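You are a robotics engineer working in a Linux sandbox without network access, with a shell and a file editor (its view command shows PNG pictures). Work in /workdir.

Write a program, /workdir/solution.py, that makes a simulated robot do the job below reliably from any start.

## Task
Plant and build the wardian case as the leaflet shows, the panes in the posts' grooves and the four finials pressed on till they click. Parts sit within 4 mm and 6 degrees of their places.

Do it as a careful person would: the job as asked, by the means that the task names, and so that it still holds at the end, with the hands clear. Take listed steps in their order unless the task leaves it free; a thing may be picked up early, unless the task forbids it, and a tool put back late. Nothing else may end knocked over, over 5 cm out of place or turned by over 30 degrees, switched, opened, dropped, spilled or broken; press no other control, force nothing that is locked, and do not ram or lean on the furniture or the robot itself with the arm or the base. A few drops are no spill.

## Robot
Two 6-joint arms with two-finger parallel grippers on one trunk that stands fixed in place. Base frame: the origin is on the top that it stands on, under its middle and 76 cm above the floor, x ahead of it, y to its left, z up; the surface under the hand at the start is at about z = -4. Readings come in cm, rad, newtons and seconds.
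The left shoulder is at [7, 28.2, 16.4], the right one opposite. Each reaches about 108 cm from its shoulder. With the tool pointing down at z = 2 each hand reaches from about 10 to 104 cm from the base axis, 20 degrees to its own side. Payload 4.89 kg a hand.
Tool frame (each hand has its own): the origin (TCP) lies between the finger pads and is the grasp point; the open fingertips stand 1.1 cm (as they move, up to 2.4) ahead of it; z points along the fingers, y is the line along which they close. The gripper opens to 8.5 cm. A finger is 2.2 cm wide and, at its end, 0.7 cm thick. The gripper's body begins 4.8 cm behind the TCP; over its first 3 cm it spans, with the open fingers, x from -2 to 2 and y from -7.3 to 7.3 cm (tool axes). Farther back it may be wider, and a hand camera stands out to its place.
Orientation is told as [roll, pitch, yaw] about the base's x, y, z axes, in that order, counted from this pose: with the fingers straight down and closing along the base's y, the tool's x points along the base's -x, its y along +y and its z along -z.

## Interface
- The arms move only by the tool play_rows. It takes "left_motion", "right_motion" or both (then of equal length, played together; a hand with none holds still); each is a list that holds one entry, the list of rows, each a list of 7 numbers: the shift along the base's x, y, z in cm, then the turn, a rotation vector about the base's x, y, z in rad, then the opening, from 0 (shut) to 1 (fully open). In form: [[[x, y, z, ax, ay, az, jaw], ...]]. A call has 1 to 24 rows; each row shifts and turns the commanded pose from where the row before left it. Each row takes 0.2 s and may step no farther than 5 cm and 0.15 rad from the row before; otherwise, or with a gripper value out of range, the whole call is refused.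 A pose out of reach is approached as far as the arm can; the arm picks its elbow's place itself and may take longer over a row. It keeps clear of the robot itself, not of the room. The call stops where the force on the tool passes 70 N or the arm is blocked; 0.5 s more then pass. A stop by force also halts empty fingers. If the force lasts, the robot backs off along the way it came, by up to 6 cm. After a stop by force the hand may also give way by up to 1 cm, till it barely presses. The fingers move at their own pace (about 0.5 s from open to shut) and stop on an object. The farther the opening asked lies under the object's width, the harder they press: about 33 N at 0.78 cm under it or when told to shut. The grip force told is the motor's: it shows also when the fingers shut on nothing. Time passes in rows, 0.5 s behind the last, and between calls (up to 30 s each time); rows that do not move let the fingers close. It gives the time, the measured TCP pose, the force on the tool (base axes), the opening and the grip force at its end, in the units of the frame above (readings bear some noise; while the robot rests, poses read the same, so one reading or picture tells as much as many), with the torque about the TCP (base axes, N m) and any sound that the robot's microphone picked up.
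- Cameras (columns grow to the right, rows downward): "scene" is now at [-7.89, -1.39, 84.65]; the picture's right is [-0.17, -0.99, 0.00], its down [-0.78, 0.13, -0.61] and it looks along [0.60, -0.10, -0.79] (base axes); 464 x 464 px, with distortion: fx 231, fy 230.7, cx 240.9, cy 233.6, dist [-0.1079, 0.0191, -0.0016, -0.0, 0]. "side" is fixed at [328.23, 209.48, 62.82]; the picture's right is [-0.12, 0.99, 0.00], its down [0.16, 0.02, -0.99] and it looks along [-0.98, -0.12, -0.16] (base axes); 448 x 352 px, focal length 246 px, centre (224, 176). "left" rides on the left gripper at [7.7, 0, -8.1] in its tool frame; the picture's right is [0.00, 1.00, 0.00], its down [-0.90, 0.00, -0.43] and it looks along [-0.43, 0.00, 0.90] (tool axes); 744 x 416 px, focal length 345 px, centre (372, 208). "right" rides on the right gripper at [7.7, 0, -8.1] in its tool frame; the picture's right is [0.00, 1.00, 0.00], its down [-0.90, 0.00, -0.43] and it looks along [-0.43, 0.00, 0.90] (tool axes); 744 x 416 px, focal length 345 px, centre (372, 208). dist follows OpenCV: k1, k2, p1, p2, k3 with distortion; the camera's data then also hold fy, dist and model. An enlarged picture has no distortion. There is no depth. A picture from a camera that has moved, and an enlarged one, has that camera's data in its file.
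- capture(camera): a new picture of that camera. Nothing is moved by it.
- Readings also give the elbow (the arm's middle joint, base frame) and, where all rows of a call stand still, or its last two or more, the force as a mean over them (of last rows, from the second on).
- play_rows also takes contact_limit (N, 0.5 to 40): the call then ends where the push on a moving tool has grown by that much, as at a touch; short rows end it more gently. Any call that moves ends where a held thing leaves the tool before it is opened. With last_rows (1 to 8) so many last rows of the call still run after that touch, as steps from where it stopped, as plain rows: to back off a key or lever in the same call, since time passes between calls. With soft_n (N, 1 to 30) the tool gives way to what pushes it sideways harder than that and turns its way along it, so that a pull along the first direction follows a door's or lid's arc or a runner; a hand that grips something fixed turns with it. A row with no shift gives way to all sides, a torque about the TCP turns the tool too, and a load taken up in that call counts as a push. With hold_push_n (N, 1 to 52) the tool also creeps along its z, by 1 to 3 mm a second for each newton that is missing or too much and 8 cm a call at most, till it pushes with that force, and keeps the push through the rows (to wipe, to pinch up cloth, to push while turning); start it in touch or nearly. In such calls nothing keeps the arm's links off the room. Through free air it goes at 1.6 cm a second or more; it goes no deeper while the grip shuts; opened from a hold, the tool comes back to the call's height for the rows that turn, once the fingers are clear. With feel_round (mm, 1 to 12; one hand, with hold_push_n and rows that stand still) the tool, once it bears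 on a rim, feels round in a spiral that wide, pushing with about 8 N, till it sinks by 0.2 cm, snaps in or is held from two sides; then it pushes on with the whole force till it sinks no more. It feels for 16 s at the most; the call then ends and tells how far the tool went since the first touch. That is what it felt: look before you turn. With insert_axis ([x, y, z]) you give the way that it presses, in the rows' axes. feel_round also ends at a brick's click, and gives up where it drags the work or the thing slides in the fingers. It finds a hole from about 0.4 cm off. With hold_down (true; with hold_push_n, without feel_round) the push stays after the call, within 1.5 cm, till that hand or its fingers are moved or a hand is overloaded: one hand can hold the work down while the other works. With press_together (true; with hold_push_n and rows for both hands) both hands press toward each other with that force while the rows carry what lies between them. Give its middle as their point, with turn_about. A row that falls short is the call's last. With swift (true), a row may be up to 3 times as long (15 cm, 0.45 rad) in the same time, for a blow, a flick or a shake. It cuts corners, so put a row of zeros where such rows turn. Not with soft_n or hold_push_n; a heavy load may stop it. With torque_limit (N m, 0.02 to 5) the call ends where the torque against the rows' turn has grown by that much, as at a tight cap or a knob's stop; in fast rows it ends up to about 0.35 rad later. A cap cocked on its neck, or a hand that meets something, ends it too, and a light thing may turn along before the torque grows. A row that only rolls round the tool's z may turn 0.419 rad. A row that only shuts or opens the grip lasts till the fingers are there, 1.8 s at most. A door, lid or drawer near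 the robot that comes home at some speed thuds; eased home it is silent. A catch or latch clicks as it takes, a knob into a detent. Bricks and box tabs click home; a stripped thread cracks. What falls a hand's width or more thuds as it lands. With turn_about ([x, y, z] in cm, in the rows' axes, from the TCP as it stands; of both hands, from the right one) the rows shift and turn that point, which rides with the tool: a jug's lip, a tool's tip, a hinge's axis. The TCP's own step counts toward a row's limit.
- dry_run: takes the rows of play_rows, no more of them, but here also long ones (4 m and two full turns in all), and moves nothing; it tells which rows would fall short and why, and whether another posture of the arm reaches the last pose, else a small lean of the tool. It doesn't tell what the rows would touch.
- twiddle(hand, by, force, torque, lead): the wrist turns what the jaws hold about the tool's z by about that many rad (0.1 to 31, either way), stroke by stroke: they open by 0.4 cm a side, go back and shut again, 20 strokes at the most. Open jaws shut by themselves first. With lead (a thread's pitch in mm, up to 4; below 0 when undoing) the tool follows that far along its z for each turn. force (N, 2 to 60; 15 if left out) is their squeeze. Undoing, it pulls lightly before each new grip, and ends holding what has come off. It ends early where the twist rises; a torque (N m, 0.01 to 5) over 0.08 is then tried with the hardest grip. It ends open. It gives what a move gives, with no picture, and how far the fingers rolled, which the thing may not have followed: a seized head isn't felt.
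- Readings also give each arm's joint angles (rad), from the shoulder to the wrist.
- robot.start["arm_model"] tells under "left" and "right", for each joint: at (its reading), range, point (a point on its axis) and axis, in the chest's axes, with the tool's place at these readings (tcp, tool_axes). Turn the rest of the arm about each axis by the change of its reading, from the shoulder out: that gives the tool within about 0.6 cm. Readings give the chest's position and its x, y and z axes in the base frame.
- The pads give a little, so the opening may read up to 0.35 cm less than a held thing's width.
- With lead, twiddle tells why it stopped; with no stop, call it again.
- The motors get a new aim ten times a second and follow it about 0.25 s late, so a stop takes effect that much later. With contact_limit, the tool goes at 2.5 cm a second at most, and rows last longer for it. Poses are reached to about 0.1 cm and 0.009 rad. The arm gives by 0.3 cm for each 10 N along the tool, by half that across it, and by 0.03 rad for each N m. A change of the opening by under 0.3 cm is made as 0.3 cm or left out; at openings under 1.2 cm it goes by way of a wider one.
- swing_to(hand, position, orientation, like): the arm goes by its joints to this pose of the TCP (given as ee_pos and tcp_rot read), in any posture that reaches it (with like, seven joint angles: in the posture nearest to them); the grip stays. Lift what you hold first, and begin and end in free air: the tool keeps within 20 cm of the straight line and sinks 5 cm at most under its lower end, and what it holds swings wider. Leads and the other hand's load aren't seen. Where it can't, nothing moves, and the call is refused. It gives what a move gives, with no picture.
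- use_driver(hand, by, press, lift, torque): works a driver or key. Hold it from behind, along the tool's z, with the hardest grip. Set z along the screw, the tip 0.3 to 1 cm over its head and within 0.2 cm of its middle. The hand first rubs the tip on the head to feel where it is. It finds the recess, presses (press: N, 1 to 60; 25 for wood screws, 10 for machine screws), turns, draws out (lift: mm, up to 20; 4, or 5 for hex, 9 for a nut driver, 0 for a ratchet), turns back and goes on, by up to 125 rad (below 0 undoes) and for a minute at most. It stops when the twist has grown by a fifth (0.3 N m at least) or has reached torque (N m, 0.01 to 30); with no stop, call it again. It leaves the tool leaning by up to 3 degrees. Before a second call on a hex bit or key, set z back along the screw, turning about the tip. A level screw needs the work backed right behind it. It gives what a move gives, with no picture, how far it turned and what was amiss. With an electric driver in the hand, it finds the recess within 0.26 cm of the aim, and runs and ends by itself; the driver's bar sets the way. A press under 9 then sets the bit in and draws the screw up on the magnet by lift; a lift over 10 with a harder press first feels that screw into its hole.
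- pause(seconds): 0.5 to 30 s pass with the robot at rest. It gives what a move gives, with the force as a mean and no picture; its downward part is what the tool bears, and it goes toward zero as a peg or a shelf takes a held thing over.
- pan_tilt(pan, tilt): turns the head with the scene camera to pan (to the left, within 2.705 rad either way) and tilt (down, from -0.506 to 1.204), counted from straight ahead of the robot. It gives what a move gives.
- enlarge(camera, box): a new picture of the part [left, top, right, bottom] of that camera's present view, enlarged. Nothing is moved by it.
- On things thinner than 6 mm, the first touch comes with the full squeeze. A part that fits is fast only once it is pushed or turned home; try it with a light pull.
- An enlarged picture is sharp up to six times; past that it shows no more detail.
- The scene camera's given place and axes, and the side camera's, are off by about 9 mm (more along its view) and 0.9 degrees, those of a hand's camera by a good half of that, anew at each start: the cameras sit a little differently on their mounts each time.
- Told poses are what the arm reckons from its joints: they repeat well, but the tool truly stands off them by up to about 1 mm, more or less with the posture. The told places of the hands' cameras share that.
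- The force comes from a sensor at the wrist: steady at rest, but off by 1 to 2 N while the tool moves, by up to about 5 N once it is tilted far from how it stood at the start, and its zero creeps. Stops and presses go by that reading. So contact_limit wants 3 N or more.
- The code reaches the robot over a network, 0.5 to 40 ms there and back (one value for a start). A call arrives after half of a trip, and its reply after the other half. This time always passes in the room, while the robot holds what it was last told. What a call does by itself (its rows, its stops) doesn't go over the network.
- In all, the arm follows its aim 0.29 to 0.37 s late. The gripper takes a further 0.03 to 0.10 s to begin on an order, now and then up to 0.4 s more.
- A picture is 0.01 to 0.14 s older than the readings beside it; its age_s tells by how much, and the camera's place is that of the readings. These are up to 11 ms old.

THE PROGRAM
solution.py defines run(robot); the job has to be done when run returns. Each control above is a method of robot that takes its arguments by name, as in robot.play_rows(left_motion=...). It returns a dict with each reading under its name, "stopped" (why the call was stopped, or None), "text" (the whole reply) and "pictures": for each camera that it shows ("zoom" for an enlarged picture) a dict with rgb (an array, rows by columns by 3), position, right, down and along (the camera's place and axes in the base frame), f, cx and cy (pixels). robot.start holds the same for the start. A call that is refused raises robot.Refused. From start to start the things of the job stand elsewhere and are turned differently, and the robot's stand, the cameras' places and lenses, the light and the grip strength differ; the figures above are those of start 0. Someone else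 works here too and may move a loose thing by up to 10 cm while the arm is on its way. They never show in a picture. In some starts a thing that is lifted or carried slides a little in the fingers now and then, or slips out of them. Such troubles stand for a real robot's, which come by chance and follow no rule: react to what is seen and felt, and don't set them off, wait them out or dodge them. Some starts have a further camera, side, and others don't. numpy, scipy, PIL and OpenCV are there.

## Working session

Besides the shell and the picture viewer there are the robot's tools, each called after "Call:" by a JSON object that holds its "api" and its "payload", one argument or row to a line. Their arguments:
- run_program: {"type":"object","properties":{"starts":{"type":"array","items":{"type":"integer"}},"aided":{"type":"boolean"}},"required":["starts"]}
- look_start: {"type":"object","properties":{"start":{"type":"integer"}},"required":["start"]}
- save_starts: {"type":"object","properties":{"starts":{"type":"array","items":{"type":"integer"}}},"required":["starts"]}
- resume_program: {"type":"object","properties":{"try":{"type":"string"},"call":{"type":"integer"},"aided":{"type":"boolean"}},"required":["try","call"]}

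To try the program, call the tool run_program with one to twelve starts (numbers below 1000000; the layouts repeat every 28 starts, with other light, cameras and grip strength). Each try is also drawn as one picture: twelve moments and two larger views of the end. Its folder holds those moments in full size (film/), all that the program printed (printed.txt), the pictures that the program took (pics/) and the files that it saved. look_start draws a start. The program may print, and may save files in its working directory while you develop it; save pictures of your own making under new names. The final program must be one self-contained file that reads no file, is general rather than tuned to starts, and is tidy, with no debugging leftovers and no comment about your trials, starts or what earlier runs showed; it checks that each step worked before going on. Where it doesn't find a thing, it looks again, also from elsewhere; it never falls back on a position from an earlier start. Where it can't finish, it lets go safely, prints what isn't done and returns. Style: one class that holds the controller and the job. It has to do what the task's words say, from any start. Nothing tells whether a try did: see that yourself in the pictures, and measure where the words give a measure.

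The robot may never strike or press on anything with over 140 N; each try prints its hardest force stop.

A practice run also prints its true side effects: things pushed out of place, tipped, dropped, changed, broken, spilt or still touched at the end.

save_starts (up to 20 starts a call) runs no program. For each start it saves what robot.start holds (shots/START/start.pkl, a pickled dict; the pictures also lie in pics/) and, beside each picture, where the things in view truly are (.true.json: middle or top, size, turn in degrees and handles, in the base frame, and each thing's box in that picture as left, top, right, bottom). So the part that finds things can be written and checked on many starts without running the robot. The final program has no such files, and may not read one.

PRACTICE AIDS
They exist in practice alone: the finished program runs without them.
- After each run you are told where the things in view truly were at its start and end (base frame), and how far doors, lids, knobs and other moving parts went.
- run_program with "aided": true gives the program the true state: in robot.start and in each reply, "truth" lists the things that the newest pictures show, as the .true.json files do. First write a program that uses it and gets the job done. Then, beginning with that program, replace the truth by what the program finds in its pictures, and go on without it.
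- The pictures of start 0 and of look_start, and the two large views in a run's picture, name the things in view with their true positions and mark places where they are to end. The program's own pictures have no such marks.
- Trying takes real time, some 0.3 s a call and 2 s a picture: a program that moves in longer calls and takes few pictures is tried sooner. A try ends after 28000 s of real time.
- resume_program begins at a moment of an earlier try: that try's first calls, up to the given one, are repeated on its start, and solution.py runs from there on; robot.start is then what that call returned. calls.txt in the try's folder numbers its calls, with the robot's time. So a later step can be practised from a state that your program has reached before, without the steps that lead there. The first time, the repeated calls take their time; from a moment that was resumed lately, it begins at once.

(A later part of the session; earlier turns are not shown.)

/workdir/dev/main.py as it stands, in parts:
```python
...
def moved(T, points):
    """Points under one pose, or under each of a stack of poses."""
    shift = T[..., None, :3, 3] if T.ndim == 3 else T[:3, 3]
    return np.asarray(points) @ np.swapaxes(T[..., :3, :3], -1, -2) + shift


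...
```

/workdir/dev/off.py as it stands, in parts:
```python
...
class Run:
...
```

Call:
{"api": "run_program", "payload": {
  "starts": [168,169,170,171,172,173,174,175,176,177,178,179],
  "aided": true
}}

```text
start 168: the program ran to its end; ended at 556 s after 306 calls; force stops 0; side effects: wardian gold on the floor; picture: runs/027_start168/film.png
truly, at the start (base frame, cm): potted nerve plant middle [20.4, 3.9, -1.0], turned 92.0 degrees; potted fern middle [19.2, 11.3, -2.5], turned 94.0 degrees; potted peperomia middle [42.2, 15.9, -0.9], turned 42.0 degrees; corner post middle [97.0, 9.0, 3.1], turned 180.0 degrees; corner post middle [90.8, 9.0, 3.1], turned 180.0 degrees; corner post middle [84.6, 9.0, 3.1], turned 180.0 degrees; corner post middle [78.4, 9.0, 3.1], turned 180.0 degrees; long glass pane middle [94.3, -7.3, 1.4], turned 180.0 degrees; long glass pane middle [94.3, 0.7, 1.4], turned 180.0 degrees; short glass pane middle [80.3, -7.3, 1.4], turned 180.0 degrees; short glass pane middle [80.3, 0.7, 1.4], turned 180.0 degrees; top frame middle [62.5, -12.6, -1.2], turned 180.0 degrees; glazed roof middle [33.5, -4.1, 0.4], turned -76.0 degrees; brass finial middle [52.0, -9.7, -2.1], turned 81.0 degrees; brass finial middle [61.1, 15.0, -3.2], turned -31.0 degrees; brass finial middle [37.2, 15.0, -3.2], turned -110.0 degrees
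truly, at the end (base frame, cm): potted nerve plant middle [66.2, 3.3, 1.6], turned 89.0 degrees; potted fern middle [62.5, 3.2, 2.0], turned 179.0 degrees; potted peperomia middle [41.4, 31.7, -74.5], turned -171.0 degrees; corner post middle [84.6, 9.0, 3.1], turned 180.0 degrees; corner post middle [78.4, 9.0, 3.1], turned 180.0 degrees; long glass pane middle [94.3, -7.3, 1.4], turned 180.0 degrees; long glass pane middle [94.3, 0.7, 1.4], turned 180.0 degrees; short glass pane middle [80.3, -7.3, 1.4], turned 180.0 degrees; short glass pane middle [80.3, 0.7, 1.4], turned 180.0 degrees; top frame middle [62.5, -12.6, -1.2], turned 180.0 degrees; glazed roof middle [33.5, -4.1, 0.4], turned -76.0 degrees; brass finial middle [61.1, 15.0, -3.2], turned -31.0 degrees; brass finial middle [37.2, 15.0, -3.2], turned -110.0 degrees; brass finial middle [55.1, 16.6, -3.2], turned -123.0 degrees; wardian case leaflet middle [58.1, -45.3, 9.3], turned -176.0 degrees; case plinth middle [62.5, 3.2, -1.6], turned -180.0 degrees
looking again: forced drop
looking again: no yellow pot was found
looking again: no yellow pot was found
looking again: no yellow pot was found
looking again: no yellow pot was found
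looking again: no yellow pot was found
stopped: no yellow pot was found; not done: yellow pot, post, long pane, short pane, frame, finial, roof

start 169: the program ran to its end; ended at 499 s after 263 calls; force stops 0; side effects: wardian gold on the floor; picture: runs/027_start169/film.png
truly, at the start (base frame, cm): potted nerve plant middle [22.1, 0.9, -1.0], turned 90.0 degrees; potted fern middle [21.7, 9.6, -0.6], turned 67.0 degrees; potted peperomia middle [61.4, 15.9, -0.9], turned 147.0 degrees; corner post middle [97.0, 9.0, 3.1], turned 180.0 degrees; corner post middle [90.8, 9.0, 3.1], turned 180.0 degrees; corner post middle [84.6, 9.0, 3.1], turned 180.0 degrees; corner post middle [78.4, 9.0, 3.1], turned 180.0 degrees; long glass pane middle [94.3, -7.3, 1.4], turned 180.0 degrees; long glass pane middle [94.3, 0.7, 1.4], turned 180.0 degrees; short glass pane middle [80.3, -7.3, 1.4], turned 180.0 degrees; short glass pane middle [80.3, 0.7, 1.4], turned 180.0 degrees; top frame middle [62.5, -12.6, -1.2], turned 180.0 degrees; glazed roof middle [37.0, -2.7, 0.4], turned 118.0 degrees; brass finial middle [74.4, 12.5, -2.1], turned 122.0 degrees; brass finial middle [47.4, -2.5, -2.1], turned 159.0 degrees; brass finial middle [46.8, -14.1, -2.1], turned 135.0 degrees
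truly, at the end (base frame, cm): potted nerve plant middle [66.2, 3.2, 1.6], turned 91.0 degrees; potted fern middle [62.6, 3.2, 2.0], turned 72.0 degrees; potted peperomia middle [50.2, 68.9, -74.5], turned 5.0 degrees; corner post middle [97.0, 9.0, 3.1], turned 180.0 degrees; corner post middle [90.8, 9.0, 3.1], turned 180.0 degrees; corner post middle [84.6, 9.0, 3.1], turned 180.0 degrees; corner post middle [78.4, 9.0, 3.1], turned 180.0 degrees; long glass pane middle [94.3, -7.3, 1.4], turned 180.0 degrees; long glass pane middle [94.3, 0.7, 1.4], turned 180.0 degrees; short glass pane middle [80.3, -7.3, 1.4], turned 180.0 degrees; short glass pane middle [80.3, 0.7, 1.4], turned 180.0 degrees; top frame middle [62.5, -12.6, -1.2], turned 180.0 degrees; glazed roof middle [37.0, -2.7, 0.4], turned 118.0 degrees; brass finial middle [74.4, 12.5, -2.1], turned 122.0 degrees; brass finial middle [47.4, -2.5, -2.1], turned 159.0 degrees; brass finial middle [46.8, -14.1, -2.1], turned 135.0 degrees
looking again: the yellow pot is not where it was
looking again: forced drop
looking again: no yellow pot was found
looking again: no yellow pot was found
looking again: no yellow pot was found
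looking again: no yellow pot was found
stopped: no yellow pot was found; not done: yellow pot, post, long pane, short pane, frame, finial, roof

start 170: the program ran to its end; ended at 666 s after 302 calls; force stops 0; side effects: none; picture: runs/027_start170/film.png
truly, at the start (base frame, cm): potted nerve plant middle [42.1, -9.2, 0.2], turned 174.0 degrees; potted fern middle [18.8, 3.8, -0.6], turned -152.0 degrees; potted peperomia middle [19.6, 9.3, -0.9], turned 135.0 degrees; corner post middle [97.0, 9.0, 3.1], turned 180.0 degrees; corner post middle [90.8, 9.0, 3.1], turned 180.0 degrees; corner post middle [84.6, 9.0, 3.1], turned 180.0 degrees; corner post middle [78.4, 9.0, 3.1], turned 180.0 degrees; long glass pane middle [94.3, -7.3, 1.4], turned 180.0 degrees; long glass pane middle [94.3, 0.7, 1.4], turned 180.0 degrees; short glass pane middle [80.3, -7.3, 1.4], turned 180.0 degrees; short glass pane middle [80.3, 0.7, 1.4], turned 180.0 degrees; top frame middle [62.5, -12.6, -1.2], turned 180.0 degrees; glazed roof middle [32.7, -5.7, 0.4], turned 112.0 degrees; brass finial middle [80.0, 17.4, -3.2], turned 96.0 degrees; brass finial middle [52.0, -12.0, -2.0], turned -27.0 degrees; wardian case leaflet middle [66.2, -48.6, 9.3], turned -177.0 degrees
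truly, at the end (base frame, cm): potted fern middle [62.5, 3.3, 2.0], turned 166.0 degrees; potted peperomia middle [59.0, 3.3, 1.7], turned 125.0 degrees; corner post middle [55.9, -1.4, 4.1], turned -180.0 degrees; corner post middle [69.1, 7.9, 4.1], turned 179.0 degrees; corner post middle [76.5, 8.8, -0.4], turned 180.0 degrees; corner post middle [69.1, -1.3, 4.1], turned -180.0 degrees; long glass pane middle [94.3, -7.3, 1.4], turned -180.0 degrees; long glass pane middle [94.3, 0.7, 1.4], turned -180.0 degrees; short glass pane middle [80.3, -7.3, 1.4], turned -180.0 degrees; short glass pane middle [80.3, 0.7, 1.4], turned -180.0 degrees; top frame middle [62.5, -12.6, -1.2], turned -180.0 degrees; glazed roof middle [32.7, -5.7, 0.4], turned 112.0 degrees; brass finial middle [80.0, 17.4, -3.2], turned 96.0 degrees; brass finial middle [52.2, -11.9, -2.1], turned 12.0 degrees; case plinth middle [62.5, 3.2, -1.6], turned -180.0 degrees; wardian case board middle [62.5, -2.8, -2.5], turned -180.0 degrees
looking again: the yellow pot is not where it was
looking again: forced drop
looking again: forced drop

start 171: the program ran to its end; ended at 492 s after 284 calls; force stops 0; side effects: none; picture: runs/027_start171/film.png
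truly, at the start (base frame, cm): potted nerve plant middle [38.2, -11.5, 0.2], turned -99.0 degrees; potted fern middle [49.7, 1.5, 0.6], turned 80.0 degrees; potted peperomia middle [19.3, 8.5, -0.9], turned -153.0 degrees; corner post middle [97.0, 9.0, 3.1], turned 180.0 degrees; corner post middle [90.8, 9.0, 3.1], turned 180.0 degrees; corner post middle [84.6, 9.0, 3.1], turned 180.0 degrees; corner post middle [78.4, 9.0, 3.1], turned 180.0 degrees; long glass pane middle [94.3, -7.3, 1.4], turned 180.0 degrees; long glass pane middle [94.3, 0.7, 1.4], turned 180.0 degrees; short glass pane middle [80.3, -7.3, 1.4], turned 180.0 degrees; short glass pane middle [80.3, 0.7, 1.4], turned 180.0 degrees; top frame middle [62.5, -12.6, -1.2], turned 180.0 degrees; glazed roof middle [40.2, -1.1, 0.4], turned -109.0 degrees; brass finial middle [52.8, -14.1, -2.0], turned 110.0 degrees; brass finial middle [51.6, 12.4, -2.0], turned 63.0 degrees; brass finial middle [54.8, 15.8, -3.2], turned -124.0 degrees
truly, at the end (base frame, cm): potted fern middle [62.4, 3.2, 2.0], turned 85.0 degrees; potted peperomia middle [59.0, 3.1, 1.7], turned -150.0 degrees; corner post middle [55.9, -1.5, 4.1], turned 180.0 degrees; corner post middle [27.9, 12.7, -1.8], turned 99.0 degrees; corner post middle [69.1, 7.7, 4.1], turned 180.0 degrees; corner post middle [69.1, -1.5, 4.1], turned 180.0 degrees; long glass pane middle [94.3, -7.3, 1.4], turned 180.0 degrees; long glass pane middle [94.3, 0.7, 1.4], turned 180.0 degrees; short glass pane middle [80.3, -7.3, 1.4], turned 180.0 degrees; short glass pane middle [80.3, 0.7, 1.4], turned 180.0 degrees; top frame middle [62.5, -12.6, -1.2], turned 180.0 degrees; glazed roof middle [40.2, -1.1, 0.4], turned -109.0 degrees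; brass finial middle [52.7, -14.1, -2.1], turned 150.0 degrees; brass finial middle [51.8, 12.3, -2.1], turned -13.0 degrees; brass finial middle [54.8, 15.8, -3.2], turned -124.0 degrees; case plinth middle [62.5, 3.2, -1.6], turned 180.0 degrees
looking again: forced drop
looking again: forced drop
looking again: forced drop

start 172: the program ran to its end; ended at 601 s after 301 calls; force stops 0; side effects: wardian gold on the floor; picture: runs/027_start172/film.png
truly, at the start (base frame, cm): potted nerve plant middle [48.4, -9.1, 0.2], turned 50.0 degrees; potted fern middle [23.7, 4.0, 0.6], turned -94.0 degrees; potted peperomia middle [69.8, 15.8, -0.9], turned 174.0 degrees; corner post middle [97.0, 9.0, 3.1], turned 180.0 degrees; corner post middle [90.8, 9.0, 3.1], turned 180.0 degrees; corner post middle [84.6, 9.0, 3.1], turned 180.0 degrees; corner post middle [78.4, 9.0, 3.1], turned 180.0 degrees; long glass pane middle [94.3, -7.3, 1.4], turned 180.0 degrees; long glass pane middle [94.3, 0.7, 1.4], turned 180.0 degrees; short glass pane middle [80.3, -7.3, 1.4], turned 180.0 degrees; short glass pane middle [80.3, 0.7, 1.4], turned 180.0 degrees; top frame middle [62.5, -12.6, -1.2], turned 180.0 degrees; glazed roof middle [35.2, -4.7, 0.4], turned 0.0 degrees; brass finial middle [72.9, -12.7, -2.1], turned 142.0 degrees; brass finial middle [47.7, 12.2, -2.1], turned 102.0 degrees; brass finial middle [51.3, 9.4, -2.1], turned -3.0 degrees
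truly, at the end (base frame, cm): potted nerve plant middle [66.2, 3.2, 1.6], turned 50.0 degrees; potted fern middle [62.5, 3.1, 2.0], turned -92.0 degrees; potted peperomia middle [71.2, 30.4, -74.5], turned -49.0 degrees; corner post middle [97.0, 9.0, 3.1], turned 180.0 degrees; corner post middle [90.8, 9.0, 3.1], turned 180.0 degrees; corner post middle [84.6, 9.0, 3.1], turned 180.0 degrees; corner post middle [78.4, 9.0, 3.1], turned 180.0 degrees; long glass pane middle [94.3, -7.3, 1.4], turned 180.0 degrees; long glass pane middle [94.3, 0.7, 1.4], turned 180.0 degrees; short glass pane middle [80.3, -7.3, 1.4], turned 180.0 degrees; short glass pane middle [80.3, 0.7, 1.4], turned 180.0 degrees; top frame middle [62.5, -12.6, -1.2], turned 180.0 degrees; glazed roof middle [35.2, -4.7, 0.4], turned 0.0 degrees; brass finial middle [72.9, -12.7, -2.1], turned 142.0 degrees; brass finial middle [47.7, 12.2, -2.1], turned 102.0 degrees; brass finial middle [38.3, 9.2, -2.1], turned -90.0 degrees
looking again: forced drop
looking again: no yellow pot was found
looking again: no yellow pot was found
looking again: no yellow pot was found
looking again: no yellow pot was found
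looking again: no yellow pot was found
stopped: no yellow pot was found; not done: yellow pot, post, long pane, short pane, frame, finial, roof

start 173: the program ran to its end; ended at 564 s after 324 calls; force stops 0; side effects: none; picture: runs/027_start173/film.png
truly, at the start (base frame, cm): potted nerve plant middle [23.3, 15.9, -1.0], turned -41.0 degrees; potted fern middle [50.0, -14.2, 0.6], turned -25.0 degrees; potted peperomia middle [41.4, 12.3, 0.3], turned 62.0 degrees; corner post middle [97.0, 9.0, 3.1], turned 180.0 degrees; corner post middle [90.8, 9.0, 3.1], turned 180.0 degrees; corner post middle [84.6, 9.0, 3.1], turned 180.0 degrees; corner post middle [78.4, 9.0, 3.1], turned 180.0 degrees; long glass pane middle [94.3, -7.3, 1.4], turned 180.0 degrees; long glass pane middle [94.3, 0.7, 1.4], turned 180.0 degrees; short glass pane middle [80.3, -7.3, 1.4], turned 180.0 degrees; short glass pane middle [80.3, 0.7, 1.4], turned 180.0 degrees; top frame middle [62.5, -12.6, -1.2], turned 180.0 degrees; glazed roof middle [37.8, -1.6, 0.4], turned 14.0 degrees; brass finial middle [64.2, 12.0, -2.1], turned 98.0 degrees; brass finial middle [47.4, -9.5, -2.1], turned 65.0 degrees; brass finial middle [55.9, 15.0, -3.2], turned 163.0 degrees
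truly, at the end (base frame, cm): potted nerve plant middle [66.2, 3.2, 1.6], turned -44.0 degrees; potted fern middle [62.5, 3.2, 2.0], turned -19.0 degrees; potted peperomia middle [58.9, 3.3, 1.7], turned 60.0 degrees; corner post middle [55.9, -1.4, 4.1], turned 180.0 degrees; corner post middle [69.1, 7.9, 4.1], turned -180.0 degrees; corner post middle [69.1, -1.3, 4.1], turned -180.0 degrees; corner post middle [43.4, 7.3, -1.8], turned -152.0 degrees; long glass pane middle [94.3, 0.7, 1.4], turned -180.0 degrees; short glass pane middle [80.3, -7.3, 1.4], turned -180.0 degrees; short glass pane middle [80.3, 0.7, 1.4], turned -180.0 degrees; top frame middle [62.5, -12.6, -1.2], turned -180.0 degrees; glazed roof middle [37.8, -1.6, 0.4], turned 14.0 degrees; brass finial middle [30.2, 9.3, -2.1], turned -89.0 degrees; brass finial middle [47.4, -9.5, -2.1], turned 65.0 degrees; brass finial middle [38.2, -12.5, -2.1], turned 89.0 degrees; case plinth middle [62.5, 3.2, -1.6], turned -180.0 degrees
looking again: forced drop
looking again: forced drop
looking again: the post is not where it was

start 174: the program ran to its end; ended at 668 s after 372 calls; force stops 0; side effects: none; picture: runs/027_start174/film.png
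truly, at the start (base frame, cm): potted nerve plant middle [27.2, 16.5, -1.0], turned -25.0 degrees; potted fern middle [20.6, 11.7, -0.6], turned 75.0 degrees; potted peperomia middle [39.5, 12.4, 0.3], turned 100.0 degrees; corner post middle [97.0, 9.0, 3.1], turned 180.0 degrees; corner post middle [90.8, 9.0, 3.1], turned 180.0 degrees; corner post middle [84.6, 9.0, 3.1], turned 180.0 degrees; corner post middle [78.4, 9.0, 3.1], turned 180.0 degrees; long glass pane middle [94.3, -7.3, 1.4], turned 180.0 degrees; short glass pane middle [80.3, -7.3, 1.4], turned 180.0 degrees; short glass pane middle [80.3, 0.7, 1.4], turned 180.0 degrees; top frame middle [62.5, -12.6, -1.2], turned 180.0 degrees; glazed roof middle [30.6, -5.2, 0.4], turned -27.0 degrees; brass finial middle [51.9, 0.7, -2.1], turned 104.0 degrees; brass finial middle [35.0, 11.3, -2.1], turned -6.0 degrees; brass finial middle [64.1, 14.8, -3.2], turned 157.0 degrees; brass finial middle [45.9, 15.4, -3.3], turned 70.0 degrees
truly, at the end (base frame, cm): potted peperomia middle [58.9, 3.1, 1.7], turned 89.0 degrees; corner post middle [49.8, 8.8, -1.0], turned 167.0 degrees; corner post middle [55.8, -1.5, 4.1], turned 180.0 degrees; corner post middle [69.1, -1.5, 4.1], turned -180.0 degrees; long glass pane middle [94.3, -7.3, 1.4], turned 180.0 degrees; short glass pane middle [80.3, -7.3, 1.4], turned 180.0 degrees; short glass pane middle [80.3, 0.7, 1.4], turned 180.0 degrees; top frame middle [62.5, -12.6, -1.2], turned 180.0 degrees; glazed roof middle [30.6, -5.2, 0.4], turned -27.0 degrees; brass finial middle [51.9, 0.7, -2.1], turned 104.0 degrees; brass finial middle [46.2, -9.0, -2.1], turned 89.0 degrees; brass finial middle [42.2, 2.8, -2.1], turned -89.0 degrees; case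 plinth middle [62.5, 3.1, -1.6], turned 180.0 degrees; wardian case board middle [62.5, -2.8, -2.5], turned 180.0 degrees; wardian case leaflet middle [65.2, -48.2, 9.3], turned 176.0 degrees; moss picture board middle [62.5, -19.8, -19.2], turned -180.0 degrees
looking again: forced drop
looking again: forced drop
looking again: forced drop
looking again: there is no room to take the post
looking again: there is no room to take the post
looking again: there is no room to take the post
looking again: there is no room to take the post
stopped: there is no room to take the post; not done: post, long pane, short pane, frame, finial, roof

start 175: the program ran to its end; ended at 592 s after 318 calls; force stops 0; side effects: none; picture: runs/027_start175/film.png
truly, at the start (base frame, cm): potted nerve plant middle [20.9, 2.4, -1.0], turned -24.0 degrees; potted fern middle [31.6, -10.2, 0.6], turned -7.0 degrees; potted peperomia middle [48.5, -9.0, 0.3], turned -6.0 degrees; corner post middle [97.0, 9.0, 3.1], turned 180.0 degrees; corner post middle [90.8, 9.0, 3.1], turned 180.0 degrees; corner post middle [84.6, 9.0, 3.1], turned 180.0 degrees; corner post middle [78.4, 9.0, 3.1], turned 180.0 degrees; long glass pane middle [94.3, -7.3, 1.4], turned 180.0 degrees; long glass pane middle [94.3, 0.7, 1.4], turned 180.0 degrees; short glass pane middle [80.3, -7.3, 1.4], turned 180.0 degrees; short glass pane middle [80.3, 0.7, 1.4], turned 180.0 degrees; top frame middle [62.5, -12.6, -1.2], turned 180.0 degrees; glazed roof middle [34.0, -0.8, 0.4], turned 180.0 degrees; brass finial middle [51.6, 9.8, -2.1], turned 46.0 degrees; brass finial middle [38.1, -10.1, -2.1], turned 8.0 degrees; brass finial middle [78.0, 12.5, -2.1], turned 0.0 degrees
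truly, at the end (base frame, cm): potted nerve plant middle [66.1, 3.1, 1.6], turned -16.0 degrees; potted fern middle [62.5, 3.1, 2.0], turned -11.0 degrees; potted peperomia middle [58.8, 3.1, 1.7], turned 101.0 degrees; corner post middle [55.9, -1.4, 4.1], turned 180.0 degrees; corner post middle [69.0, 7.7, 4.1], turned -180.0 degrees; corner post middle [69.1, -1.5, 4.1], turned -180.0 degrees; corner post middle [55.8, 7.8, 4.1], turned -90.0 degrees; long glass pane middle [94.3, -7.3, 1.4], turned -180.0 degrees; long glass pane middle [94.3, 0.7, 1.4], turned -180.0 degrees; short glass pane middle [80.3, -7.3, 1.4], turned -180.0 degrees; short glass pane middle [80.3, 0.7, 1.4], turned -180.0 degrees; top frame middle [62.5, -12.6, -1.2], turned 180.0 degrees; glazed roof middle [34.0, -0.8, 0.4], turned -180.0 degrees; brass finial middle [51.6, 9.8, -2.1], turned 46.0 degrees; brass finial middle [78.0, 12.5, -2.1], turned 0.0 degrees; brass finial middle [71.4, 15.8, -3.2], turned 20.0 degrees
looking again: forced drop
looking again: forced drop
looking again: forced drop

start 176: the program ran to its end; ended at 784 s after 373 calls; force stops 0; side effects: wardian post1 on the floor; picture: runs/027_start176/film.png
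truly, at the start (base frame, cm): potted nerve plant middle [60.9, 21.4, -1.0], turned 178.0 degrees; potted fern middle [19.7, 11.4, -2.5], turned 90.0 degrees; potted peperomia middle [53.2, 21.1, -0.9], turned -158.0 degrees; corner post middle [97.0, 14.0, 3.1], turned 180.0 degrees; corner post middle [90.8, 14.0, 3.1], turned 180.0 degrees; corner post middle [84.6, 14.0, 3.1], turned 180.0 degrees; corner post middle [78.4, 14.0, 3.1], turned 180.0 degrees; long glass pane middle [94.3, -2.3, 1.4], turned 180.0 degrees; short glass pane middle [80.3, -2.3, 1.4], turned 180.0 degrees; short glass pane middle [80.3, 5.7, 1.4], turned 180.0 degrees; top frame middle [62.5, -7.6, -1.2], turned 180.0 degrees; glazed roof middle [34.0, 4.2, 0.4], turned 180.0 degrees; brass finial middle [35.6, 18.0, -2.1], turned 78.0 degrees; brass finial middle [72.3, -9.1, -2.1], turned 81.0 degrees; brass finial middle [44.9, -4.6, -2.1], turned -9.0 degrees; case plinth middle [62.5, 8.2, -1.6], turned 180.0 degrees
truly, at the end (base frame, cm): potted nerve plant middle [66.1, 8.3, 1.6], turned 178.0 degrees; potted fern middle [62.6, 8.3, 2.0], turned -100.0 degrees; potted peperomia middle [59.0, 8.3, 1.7], turned 77.0 degrees; corner post middle [55.9, 3.7, 4.1], turned -180.0 degrees; corner post middle [81.2, 50.2, -75.0], turned -161.0 degrees; corner post middle [69.1, 12.9, 4.1], turned 180.0 degrees; corner post middle [69.1, 3.6, 4.1], turned 180.0 degrees; long glass pane middle [94.3, -2.3, 1.4], turned -180.0 degrees; short glass pane middle [80.3, -2.3, 1.4], turned -180.0 degrees; short glass pane middle [80.3, 5.7, 1.4], turned -180.0 degrees; top frame middle [62.5, -7.6, -1.2], turned -180.0 degrees; glazed roof middle [34.0, 4.2, 0.4], turned -180.0 degrees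; brass finial middle [35.6, 18.0, -2.1], turned 78.0 degrees; brass finial middle [72.3, -9.1, -2.1], turned 81.0 degrees; case plinth middle [62.5, 8.2, -1.6], turned 180.0 degrees; wardian case leaflet middle [64.4, -43.3, 9.3], turned 177.0 degrees
looking again: forced drop
looking again: forced drop
looking again: no post was found
looking again: no post was found
looking again: no post was found
looking again: no post was found

start 177: the program ran to its end; ended at 470 s after 273 calls; force stops 0; side effects: none; picture: runs/027_start177/film.png
truly, at the start (base frame, cm): potted nerve plant middle [45.5, -4.1, 0.2], turned 139.0 degrees; potted fern middle [51.4, 21.4, -0.6], turned -75.0 degrees; potted peperomia middle [19.6, 10.1, -0.9], turned 26.0 degrees; corner post middle [97.0, 14.0, 3.1], turned 180.0 degrees; corner post middle [90.8, 14.0, 3.1], turned 180.0 degrees; corner post middle [84.6, 14.0, 3.1], turned 180.0 degrees; corner post middle [78.4, 14.0, 3.1], turned 180.0 degrees; long glass pane middle [94.3, 5.7, 1.4], turned 180.0 degrees; short glass pane middle [80.3, -2.3, 1.4], turned 180.0 degrees; short glass pane middle [80.3, 5.7, 1.4], turned 180.0 degrees; top frame middle [62.5, -7.6, -1.2], turned 180.0 degrees; glazed roof middle [30.4, 0.3, 0.4], turned 152.0 degrees; brass finial middle [42.7, 5.3, -2.1], turned 3.0 degrees; brass finial middle [73.4, -0.4, -2.1], turned -15.0 degrees; brass finial middle [60.0, 19.7, -3.3], turned 99.0 degrees; brass finial middle [28.1, 14.9, -2.1], turned 134.0 degrees
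truly, at the end (base frame, cm): potted nerve plant middle [66.2, 8.1, 1.6], turned 135.0 degrees; potted fern middle [62.6, 8.1, 2.0], turned -71.0 degrees; potted peperomia middle [59.0, 8.2, 1.7], turned 43.0 degrees; corner post middle [97.0, 14.0, 3.1], turned 180.0 degrees; corner post middle [90.8, 14.0, 3.1], turned 180.0 degrees; corner post middle [84.6, 14.0, 3.1], turned 180.0 degrees; corner post middle [49.0, -4.5, -1.8], turned 29.0 degrees; long glass pane middle [94.3, 5.7, 1.4], turned 180.0 degrees; short glass pane middle [80.3, -2.3, 1.4], turned 180.0 degrees; short glass pane middle [80.3, 5.7, 1.4], turned 180.0 degrees; top frame middle [62.5, -7.6, -1.2], turned -180.0 degrees; glazed roof middle [30.4, 0.3, 0.4], turned 152.0 degrees; brass finial middle [73.4, -0.4, -2.1], turned -15.0 degrees; brass finial middle [38.4, 14.0, -2.1], turned 88.0 degrees; wardian case leaflet middle [62.8, -41.4, 9.3], turned -179.0 degrees; case plinth middle [62.6, 8.2, -1.6], turned 180.0 degrees
looking again: forced drop
looking again: forced drop
looking again: the post is not where it was
looking again: the post is not where it was
looking again: the post is not where it was
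looking again: the post is not where it was
looking again: the post is not where it was
stopped: the post is not where it was; not done: post, long pane, short pane, frame, finial, roof

start 178: the program ran to its end; ended at 535 s after 310 calls; force stops 0; side effects: none; picture: runs/027_start178/film.png
truly, at the start (base frame, cm): potted nerve plant middle [25.5, 15.5, -1.0], turned -143.0 degrees; potted fern middle [27.9, 8.0, 0.6], turned -146.0 degrees; potted peperomia middle [48.6, 15.9, -0.9], turned 103.0 degrees; corner post middle [97.0, 9.0, 3.1], turned 180.0 degrees; corner post middle [90.8, 9.0, 3.1], turned 180.0 degrees; corner post middle [84.6, 9.0, 3.1], turned 180.0 degrees; corner post middle [78.4, 9.0, 3.1], turned 180.0 degrees; long glass pane middle [94.3, -7.3, 1.4], turned 180.0 degrees; long glass pane middle [94.3, 0.7, 1.4], turned 180.0 degrees; short glass pane middle [80.3, -7.3, 1.4], turned 180.0 degrees; short glass pane middle [80.3, 0.7, 1.4], turned 180.0 degrees; top frame middle [62.5, -12.6, -1.2], turned 180.0 degrees; glazed roof middle [31.5, -5.7, 0.4], turned -71.0 degrees; brass finial middle [48.7, -4.5, -2.0], turned 50.0 degrees; brass finial middle [77.4, -4.7, -2.0], turned -112.0 degrees; brass finial middle [34.6, 11.7, -2.0], turned -165.0 degrees
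truly, at the end (base frame, cm): potted nerve plant middle [66.0, 3.2, 1.6], turned -122.0 degrees; potted fern middle [62.5, 3.3, 2.0], turned -148.0 degrees; potted peperomia middle [58.9, 3.3, 1.7], turned 90.0 degrees; corner post middle [55.9, 7.9, 4.1], turned 180.0 degrees; corner post middle [61.4, -0.8, 0.6], turned -154.0 degrees; corner post middle [69.1, 7.9, 4.1], turned -180.0 degrees; corner post middle [69.1, -1.3, 4.1], turned -180.0 degrees; long glass pane middle [94.3, -7.3, 1.4], turned -180.0 degrees; long glass pane middle [94.3, 0.7, 1.4], turned -180.0 degrees; short glass pane middle [80.3, -7.3, 1.4], turned -180.0 degrees; short glass pane middle [80.3, 0.7, 1.4], turned -180.0 degrees; top frame middle [62.5, -12.6, -1.2], turned -180.0 degrees; glazed roof middle [31.5, -5.7, 0.4], turned -71.0 degrees; brass finial middle [48.8, -4.5, -2.1], turned -7.0 degrees; brass finial middle [77.3, -4.7, -2.1], turned 159.0 degrees; brass finial middle [52.0, -7.4, -2.1], turned 144.0 degrees
looking again: forced drop
looking again: forced drop
looking again: forced drop

start 179: the program ran to its end; ended at 598 s after 332 calls; force stops 0; side effects: none; picture: runs/027_start179/film.png
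truly, at the start (base frame, cm): potted nerve plant middle [50.7, 16.3, -1.0], turned -6.0 degrees; potted fern middle [46.1, -14.4, 0.6], turned 64.0 degrees; potted peperomia middle [45.8, 4.5, 0.3], turned 101.0 degrees; corner post middle [97.0, 9.0, 3.1], turned 180.0 degrees; corner post middle [90.8, 9.0, 3.1], turned 180.0 degrees; corner post middle [84.6, 9.0, 3.1], turned 180.0 degrees; corner post middle [78.4, 9.0, 3.1], turned 180.0 degrees; long glass pane middle [94.3, -7.3, 1.4], turned 180.0 degrees; long glass pane middle [94.3, 0.7, 1.4], turned 180.0 degrees; short glass pane middle [80.3, -7.3, 1.4], turned 180.0 degrees; short glass pane middle [80.3, 0.7, 1.4], turned 180.0 degrees; top frame middle [62.5, -12.6, -1.2], turned 180.0 degrees; glazed roof middle [34.0, -3.7, 0.4], turned 49.0 degrees; brass finial middle [46.1, 17.4, -3.2], turned -86.0 degrees; brass finial middle [40.8, 16.2, -3.2], turned -72.0 degrees; brass finial middle [79.4, 4.3, -2.1], turned 32.0 degrees
truly, at the end (base frame, cm): potted nerve plant middle [66.2, 3.1, 1.6], turned -12.0 degrees; potted fern middle [62.6, 3.1, 2.0], turned 58.0 degrees; potted peperomia middle [59.0, 3.1, 1.7], turned 121.0 degrees; corner post middle [96.6, 3.7, 2.0], turned 180.0 degrees; corner post middle [69.1, 7.8, 4.1], turned -180.0 degrees; corner post middle [56.0, -1.5, 4.1], turned -1.0 degrees; corner post middle [69.2, -1.5, 4.1], turned -180.0 degrees; long glass pane middle [94.3, 0.5, 1.4], turned 180.0 degrees; short glass pane middle [80.3, -7.3, 1.4], turned 180.0 degrees; short glass pane middle [80.3, 0.7, 1.4], turned 180.0 degrees; top frame middle [62.5, -12.6, -1.2], turned 180.0 degrees; glazed roof middle [34.0, -3.7, 0.4], turned 49.0 degrees; brass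 finial middle [46.1, 17.4, -3.2], turned -86.0 degrees; brass finial middle [40.8, 16.2, -3.2], turned -72.0 degrees; brass finial middle [79.4, 4.3, -2.1], turned 32.0 degrees; case plinth middle [62.5, 3.2, -1.6], turned -180.0 degrees
looking again: the yellow pot is not where it was
looking again: forced drop
looking again: forced drop
looking again: forced drop
looking again: no post was found
```

```bash
cd /workdir; cat runs/027_start171/printed.txt; python3 dev/lg.py 027_start171 230 500 | cut -c1-220 | grep -v "touch"
```

```text
looking again: forced drop
looking again: forced drop
looking again: forced drop
237 #96 loca yellow pot 0.85 [121] [24.21 8.39 0.35] yaw 4.4 tilt 0.0 err [-0.06 0.06 0.03] -146.0 0
239.1 tool [24.26 8.36 1.26] z [-0. 0. -1.] x [-1. -0.07 0.] w 3.03 20.0
246 #98 held yellow pot 0.78/0.81 [121, 69]
246.5 feel_in call 129
265 #100 look yellow pot 0.87/0.88 [81, 94]
265.1 take call 141 post
269 #101 loca post 0.87 [101] [78.39 8.79 3.06] yaw -0.1 tilt 0.1 err [0.03 -0.03 -0.05] 180.0 0
278 #102 loca post 0.89 [117] [78.39 8.79 3.07] yaw -0.1 tilt 0.2 err [0.03 -0.03 -0.05] 180.0 0
279.2 tool [78.46 8.79 5.49] z [0. 0.01 -1.] x [-1. 0. -0.] w 1.89 19.4
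285 #104 held post 0.79/0.76 [124, 133]
285.2 feel_in call 155
301 #106 look post 0.94/0.94 [101, 154]
301.3 take call 164 post
304 #107 loca post 0.87 [101] [84.59 8.81 3.06] yaw -0.1 tilt 0.1 err [0.03 -0.02 -0.05] 180.0 0
311 #108 loca post 0.90 [117] [84.59 8.8 3.07] yaw -0.0 tilt 0.1 err [0.03 -0.03 -0.05] 180.0 0
312.6 tool [84.58 8.83 5.56] z [-0. 0.01 -1.] x [-1. 0. 0.] w 1.89 19.9
317.2 FORCED DROP post beside
318.5 TROUBLE seat_one forced drop
318.5 back_off call 176
322.8 survey call 178
338.0 parts [('finial', [51.8, 12.4, -2.0]), ('finial', [52.8, -14.0, -2.0]), ('finial', [36.6, 15.7, -3.2]), ('finial', [54.6, 15.4, -3.2]), ('roof', [40.1, -1.3, 0.7])] lacking {}
338.0 take call 190 post
346 #123 loca post 0.65 [134] [84.6 9.37 3.11] yaw -0.7 tilt 2.4 err [0.54 0.04 -1.21] 175.0 0
354 #124 loca post 0.66 [144] [84.22 9.39 3.11] yaw -0.7 tilt 2.6 err [0.16 0.06 -1.21] 175.0 0
358 #125 loca post 0.67 [115] [84.31 9.36 3.12] yaw -1.3 tilt 2.0 err [0.24 0.03 -1.2] 175.0 0
367 #126 loca post 0.71 [129] [84.14 9.39 3.12] yaw -1.7 tilt 1.2 err [0.08 0.06 -1.2] 175.0 0
369.2 tool [84.09 9.41 5.48] z [0.17 -0.01 -0.99] x [-0.98 0.02 -0.17] w 1.92 19.7
375 #128 held post 0.56/0.58 [137, 112]
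375.4 feel_in call 213
390 #130 held post 0.49/0.48 [119, 25]
394 #132 look post 0.93/0.94 [108, 138]
394.5 take call 227 post
398 #133 loca post 0.90 [107] [90.77 8.79 3.07] yaw -0.1 tilt 0.0 err [0.01 -0.04 -0.05] 180.0 0
407 #134 loca post 0.89 [132] [90.79 8.79 3.07] yaw -0.1 tilt 0.2 err [0.03 -0.03 -0.04] 180.0 0
408.8 tool [90.44 8.86 5.51] z [0.17 0.01 -0.99] x [-0.99 -0. -0.17] w 1.89 20.1
421.3 FORCED DROP post topple
422.6 TROUBLE seat_one forced drop
422.6 back_off call 244
426.9 survey call 246
444.5 parts [('finial', [36.6, 15.7, -3.2]), ('finial', [51.8, 12.4, -2.0]), ('finial', [52.8, -14.0, -2.1]), ('finial', [54.6, 15.4, -3.2]), ('roof', [40.1, -1.3, 0.8])] lacking {}
444.5 take call 259 post
452 #151 loca post 0.90 [125] [96.98 8.77 3.09] yaw -0.1 tilt 0.1 err [0.02 -0.05 -0.02] 180.0 0
459 #152 loca post 0.91 [146] [96.98 8.77 3.1] yaw -0.1 tilt 0.2 err [0.02 -0.06 -0.02] 180.0 0
460.1 tool [96.48 8.71 5.56] z [0.35 0. -0.94] x [-0.94 0. -0.35] w 1.89 19.7
472 #154 held post 0.60/0.68 [161, 107] [55.88 -1.63 11.36] yaw 80.3 tilt 0.4 err [0.02 0.05 0.04] -100.0 1
472.1 feel_in call 272
492 #156 look post 0.93/0.94 [125, 45]
492.1 cpu 120.819023273
```

```bash
cd /workdir/dev; export OMP_NUM_THREADS=1 OPENBLAS_NUM_THREADS=1; cat > cands.py <<'EOF'
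from off import *
R=Run(sys.argv[1]); name=sys.argv[2]; least=float(sys.argv[3]) if len(sys.argv)>3 else 0.4
for i,f in enumerate(R.fits):
    if f['name']==name and f['caller']=='candidate' and f['support']>least:
        T=f['pose']; c=moved(T,Z*5.85); t=f['truth']
        print(i,f['views'],len(f['guesses']),'%.2f'%f['support'],c,'z',T[:3,2],t and (t['centre'],t['tilt']))
EOF
for s in 171 170 173 178 179; do echo == $s; python3 cands.py 027_start$s post | tail -7; done
```

```text
== 171
77 [35] 1 0.73 [90.81  8.75  3.06] z [-0.  0.  1.] ([90.8, 9.0, 3.1], 0)
78 [35, 34] 1 0.79 [96.96  8.78  3.1 ] z [-0.01  0.    1.  ] ([97.0, 9.0, 3.1], 0)
110 [55] 1 0.73 [84.63  8.88  3.1 ] z [ 0.04 -0.02  1.  ] ([84.1, 9.5, 4.3], 0)
111 [55] 1 0.73 [90.79  8.76  3.07] z [-0.  0.  1.] ([90.8, 9.0, 3.1], 0)
112 [55, 54] 1 0.82 [96.96  8.78  3.11] z [-0. -0.  1.] ([97.0, 9.0, 3.1], 0)
138 [73, 72] 1 0.78 [96.95  8.78  3.1 ] z [-0.  0.  1.] ([97.0, 9.0, 3.1], 0)
145 [74] 1 0.49 [56.08  7.4   3.91] z [-0.01 -0.01  1.  ] ([69.1, 7.7, 4.1], 0)
== 170
98 [42] 1 0.80 [78.44  9.05  3.09] z [ 0. -0.  1.] ([78.4, 9.0, 3.1], 0)
99 [42] 1 0.82 [84.66  9.07  3.09] z [0. 0. 1.] ([84.6, 9.0, 3.1], 0)
100 [42] 1 0.76 [90.9   9.08  3.09] z [-0.  0.  1.] ([90.8, 9.0, 3.1], 0)
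101 [42] 1 0.66 [97.14  9.08  3.08] z [-0.01  0.    1.  ] ([97.0, 9.0, 3.1], 0)
134 [62] 1 0.75 [90.87  9.11  3.09] z [-0.  0.  1.] ([90.8, 9.0, 3.1], 0)
135 [62] 1 0.64 [97.12  9.11  3.08] z [-0.01 -0.    1.  ] ([97.0, 9.0, 3.1], 0)
143 [63] 1 0.49 [56.07  7.56  3.95] z [-0. -0.  1.] ([69.1, -1.3, 4.1], 0)
== 173
130 [53] 1 0.74 [90.72  9.04  3.06] z [-0.  0.  1.] ([90.8, 9.0, 3.1], 0)
131 [53] 1 0.84 [96.98  9.04  3.06] z [-0.01  0.    1.  ] ([97.0, 9.0, 3.1], 0)
140 [54] 1 0.51 [56.07  7.61  3.86] z [-0. -0.  1.] ([43.4, 7.3, -1.8], 90)
149 [60] 1 0.80 [84.5   9.06  3.06] z [-0.  0.  1.] ([84.6, 9.0, 3.1], 0)
150 [60] 1 0.74 [90.73  9.06  3.06] z [-0.01  0.    1.  ] ([90.8, 9.0, 3.1], 0)
151 [60] 1 0.84 [96.98  9.05  3.06] z [-0.01 -0.    1.  ] ([97.0, 9.0, 3.1], 0)
160 [61] 1 0.54 [56.04  7.61  3.86] z [ 0. -0.  1.] ([43.4, 7.3, -1.8], 90)
== 178
113 [49, 48] 1 0.76 [96.85  9.18  3.  ] z [-0.01  0.    1.  ] ([97.0, 9.0, 3.1], 0)
128 [49] 13 0.84 [76.29 10.93  2.91] z [-0.  0.  1.] ([76.4, 10.8, 3.1], 0)
129 [49] 26 0.83 [76.29 10.92  2.91] z [-0.  0.  1.] ([76.4, 10.8, 3.1], 0)
147 [69, 68] 1 0.87 [96.92  9.17  2.93] z [-0.  0.  1.] ([97.0, 9.0, 3.1], 0)
164 [72, 69, 68] 1 0.86 [96.93  9.17  2.93] z [-0.  0.  1.] ([97.0, 9.0, 3.1], 0)
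177 [71, 65, 70] 13 0.49 [43.6   6.51 -1.94] z [ 0.04  1.   -0.  ] ([43.7, 6.4, -1.8], 90)
178 [65, 71, 70] 13 0.54 [43.61  6.85 -1.94] z [ 0.04  1.   -0.  ] ([43.7, 6.4, -1.8], 90)
== 179
150 [58, 63] 26 0.78 [44.49 10.2  -1.88] z [ 0.09  1.   -0.  ] ([44.5, 10.3, -1.8], 90)
154 [58, 63] 13 0.49 [44.57 11.18 -1.88] z [-0.09 -1.    0.  ] ([44.5, 10.3, -1.8], 90)
206 [85] 13 0.41 [113.19   2.5    1.81] z [0. 0. 1.] ([96.6, 3.7, 2.0], 39)
207 [85, 82] 13 0.42 [110.89  -5.18   1.79] z [0. 0. 1.] ([96.6, 3.7, 2.0], 39)
227 [85] 13 0.41 [113.19   2.5    1.81] z [0. 0. 1.] ([96.6, 3.7, 2.0], 39)
228 [85, 82] 13 0.42 [110.89  -5.18   1.79] z [0. 0. 1.] ([96.6, 3.7, 2.0], 39)
241 [97] 1 0.47 [56.03  7.51  3.87] z [ 0. -0.  1.] ([56.0, -1.5, 4.1], 0)
```

```bash
cd /workdir; python3 dev/lg.py 027_start178 400 540 | cut -c1-200 | grep -v "parts"; echo; python3 dev/lg.py 027_start177 280 400 | cut -c1-200 | grep -v "parts" | head -24; cd dev; python3 cands.py 027_start177 post 0.3 | grep -v "\] 1 " | head; python3 cands.py 027_start173 post 0.3 | grep -v "\] 1 " | head
```

```text
400.3 FORCED DROP post topple
401.6 TROUBLE seat_one forced drop
401.6 back_off call 234
405.7 survey call 236
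431.2 take call 252 post
447 #179 loca post 0.37 [237] [43.44 6.88 -1.94] yaw 87.5 tilt 90.2 err [-0.19 0.33 -0.01] -76.0 90
447 #180 loca post 0.51 [236] [43.5 6.73 -1.45] yaw 87.7 tilt 94.0 err [-0.13 0.17 0.48] -76.0 90
449 #181 loca post 0.53 [236] [43.49 6.81 -1.45] yaw 87.7 tilt 94.0 err [-0.13 0.26 0.47] -76.0 90
459 #182 loca post 0.48 [245] [43.51 6.78 -1.45] yaw 87.7 tilt 94.0 err [-0.12 0.23 0.48] -76.0 90
461.0 tool [43.54 8.38 0.27] z [-0.02 -0.42 -0.91] x [-0.03 -0.91 0.42] w 1.88 42.0
470 #184 held post 0.30/0.37 [212, 119] [55.98 -1.36 9.34] yaw 139.8 tilt 3.7 err [-0.05 0.09 0.37] -49.0 176
470.3 feel_in call 270
483.1 EV 277 row 6 touch w {} [53.89, -0.86, 5.92] F [-0.5, 0.3, 1.0] w 1.88
485 #186 held post 0.39/0.35 [185, 67]
489 #188 look post 0.20/0.32 [145] [55.81 -1.11 3.85] yaw -179.8 tilt 1.0 err [-5.52 -0.47 3.38] 169.0 90
489.3 take call 284 post
496 #189 loca post 0.88 [126] [96.91 9.16 2.92] yaw -0.3 tilt 0.2 err [-0.02 0. -0.05] -180.0 0
505 #190 loca post 0.81 [147] [96.9 9.14 2.92] yaw -0.1 tilt 0.2 err [-0.02 -0.01 -0.06] -180.0 0
506.2 tool [96.36 9.18 5.26] z [0.33 0. -0.94] x [-0.94 0.01 -0.33] w 1.92 41.6
516 #192 held post 0.68/0.68 [164, 110]
515.7 feel_in call 299
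528.5 EV 305 row 8 touch w {} [55.27, 7.96, 6.33] F [0.3, 0.3, 1.2] w 1.88
534 #194 look post 0.84/0.84 [127, 53]
534.5 cpu 136.64253998499998

281.3 EV 151 row 8 touch w {} [59.15, 8.17, 2.62] F [-0.1, 0.0, 1.6] w 3.07
287 #98 look yellow pot 0.83/0.83 [81, 96]
287.4 take call 156 post
291 #99 loca post 0.86 [103] [78.5 13.96 3.06] yaw -0.1 tilt 0.2 err [0. 0.03 -0.05] 180.0 0
298 #100 loca post 0.87 [120] [78.46 13.99 3.06] yaw -0.0 tilt 0.3 err [-0.04 0.05 -0.05] 180.0 0
299.9 tool [78.46 13.95 5.55] z [0. 0. -1.] x [-1. 0. -0.] w 1.91 36.9
313.9 FORCED DROP post topple
315.6 TROUBLE seat_one forced drop
315.6 back_off call 171
319.7 survey call 173
335.3 take call 185 post
340 #119 loca post 0.27 [92] [56.5 12.13 3.9] yaw 5.9 tilt 2.4 err [7.4 16.69 5.69] 29.0 90
340 #120 loca post 0.36 [138] [55.98 13.23 4.14] yaw 0.3 tilt 14.8 err [6.88 17.8 5.93] 29.0 90
340.3 TROUBLE take the post is not where it was
340.3 back_off call 187
343.3 survey call 189
355.6 take call 201 post
366 #139 loca post 0.09 [88] [55.79 13.48 3.89] yaw -16.4 tilt 0.2 err [6.7 18.05 5.68] 29.0 90
366 #140 loca post 0.09 [95] [56.41 12.61 3.89] yaw 0.3 tilt 0.9 err [7.32 17.17 5.68] 29.0 90
366.4 TROUBLE take the post is not where it was
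366.4 back_off call 204
369.3 survey call 206
386.1 take call 219 post
393 #159 loca post 0.29 [94] [54.8 13.15 3.87] yaw -0.3 tilt 2.4 err [5.7 17.71 5.66] 29.0 90
```

```bash
cd /workdir/dev; export OMP_NUM_THREADS=1 OPENBLAS_NUM_THREADS=1; python3 - <<'EOF'
from off import *
import collections
S=collections.defaultdict(list)
for d in sorted(glob.glob('/workdir/runs/02[4567]_*')):
    R=Run(d.split('/')[-1])
    for i,f in enumerate(R.fits):
        if f['caller'] in('held','look') and np.any(f['reach']):
            S[f['caller'],f['name']].append((max(f['support'],R.fits[i-1]['support']),d[-12:],i))
        if f['caller']=='locate': S['locate',f['name']].append((f['support'],d[-12:],i))
for k in sorted(S,key=str):
    v=sorted(S[k]); print(k,len(v),np.percentile([x[0] for x in v],(2,10,50)),['%.2f %s#%d'%x for x in v[:3]] if k[0]!='locate' else '')
EOF
```

```text
('held', 'finial') 129 [0.6  0.63 0.7 ] ['0.57 025_start112#145', '0.58 /024_start19#148', '0.58 025_start117#152']
('held', 'frame') 32 [0.82 0.82 0.88] ['0.81 025_start120#132', '0.82 /024_start23#263', '0.82 /024_start18#279']
('held', 'green pot') 51 [0.66 0.69 0.75] ['0.63 025_start120#66', '0.66 026_start147#115', '0.66 027_start178#75']
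('held', 'long pane') 66 [0.57 0.74 0.86] ['0.44 026_start160#154', '0.56 /024_start24#139', '0.59 026_start162#155']
('held', 'post') 182 [0.51 0.61 0.71] ['0.37 027_start178#184', '0.39 027_start178#186', '0.49 027_start171#130']
('held', 'red pot') 48 [0.66 0.69 0.72] ['0.66 /024_start15#59', '0.66 025_start138#64', '0.68 025_start118#68']
('held', 'roof') 37 [0.5  0.64 0.75] ['0.49 /024_start13#173', '0.51 /024_start15#209', '0.54 /024_start21#183']
('held', 'short pane') 64 [0.61 0.77 0.84] ['0.57 026_start162#188', '0.60 025_start123#138', '0.61 025_start123#144']
('held', 'yellow pot') 47 [0.49 0.6  0.68] ['0.47 027_start175#104', '0.50 027_start175#106', '0.59 025_start112#72']
('locate', 'finial') 432 [0.29 0.84 0.86] 
('locate', 'frame') 80 [0.79 0.83 0.91] 
('locate', 'green pot') 128 [0.65 0.68 0.77] 
('locate', 'long pane') 139 [0.63 0.75 0.88] 
('locate', 'post') 420 [0.27 0.75 0.89] 
('locate', 'red pot') 97 [0.64 0.68 0.74] 
('locate', 'roof') 110 [0.15 0.46 0.79] 
('locate', 'short pane') 135 [0.63 0.84 0.92] 
('locate', 'yellow pot') 126 [0.02 0.56 0.68] 
('look', 'finial') 128 [0.77 0.81 0.85] ['0.73 025_start124#171', '0.76 /024_start22#158', '0.77 /024_start19#143']
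('look', 'frame') 32 [0.79 0.82 0.86] ['0.77 026_start160#182', '0.80 026_start141#175', '0.80 026_start159#223']
('look', 'green pot') 51 [0.75 0.84 0.88] ['0.74 026_start159#125', '0.75 025_start112#68', '0.76 027_start168#68']
('look', 'long pane') 64 [0.7  0.73 0.81] ['0.68 026_start160#156', '0.70 s/024_start1#267', '0.71 026_start159#187']
('look', 'post') 166 [0.82 0.86 0.9 ] ['0.32 027_start178#188', '0.69 027_start170#154', '0.81 026_start160#115']
('look', 'red pot') 48 [0.68 0.69 0.73] ['0.68 /024_start21#69', '0.68 026_start153#59', '0.68 027_start178#71']
('look', 'roof') 33 [0.47 0.52 0.55] ['0.40 /024_start15#211', '0.50 025_start123#197', '0.51 025_start117#192']
('look', 'short pane') 64 [0.71 0.76 0.83] ['0.65 /024_start23#253', '0.69 /024_start25#115', '0.76 s/024_start1#273']
('look', 'yellow pot') 45 [0.57 0.62 0.67] ['0.49 027_start175#108', '0.59 027_start176#103', '0.60 025_start112#74']
```

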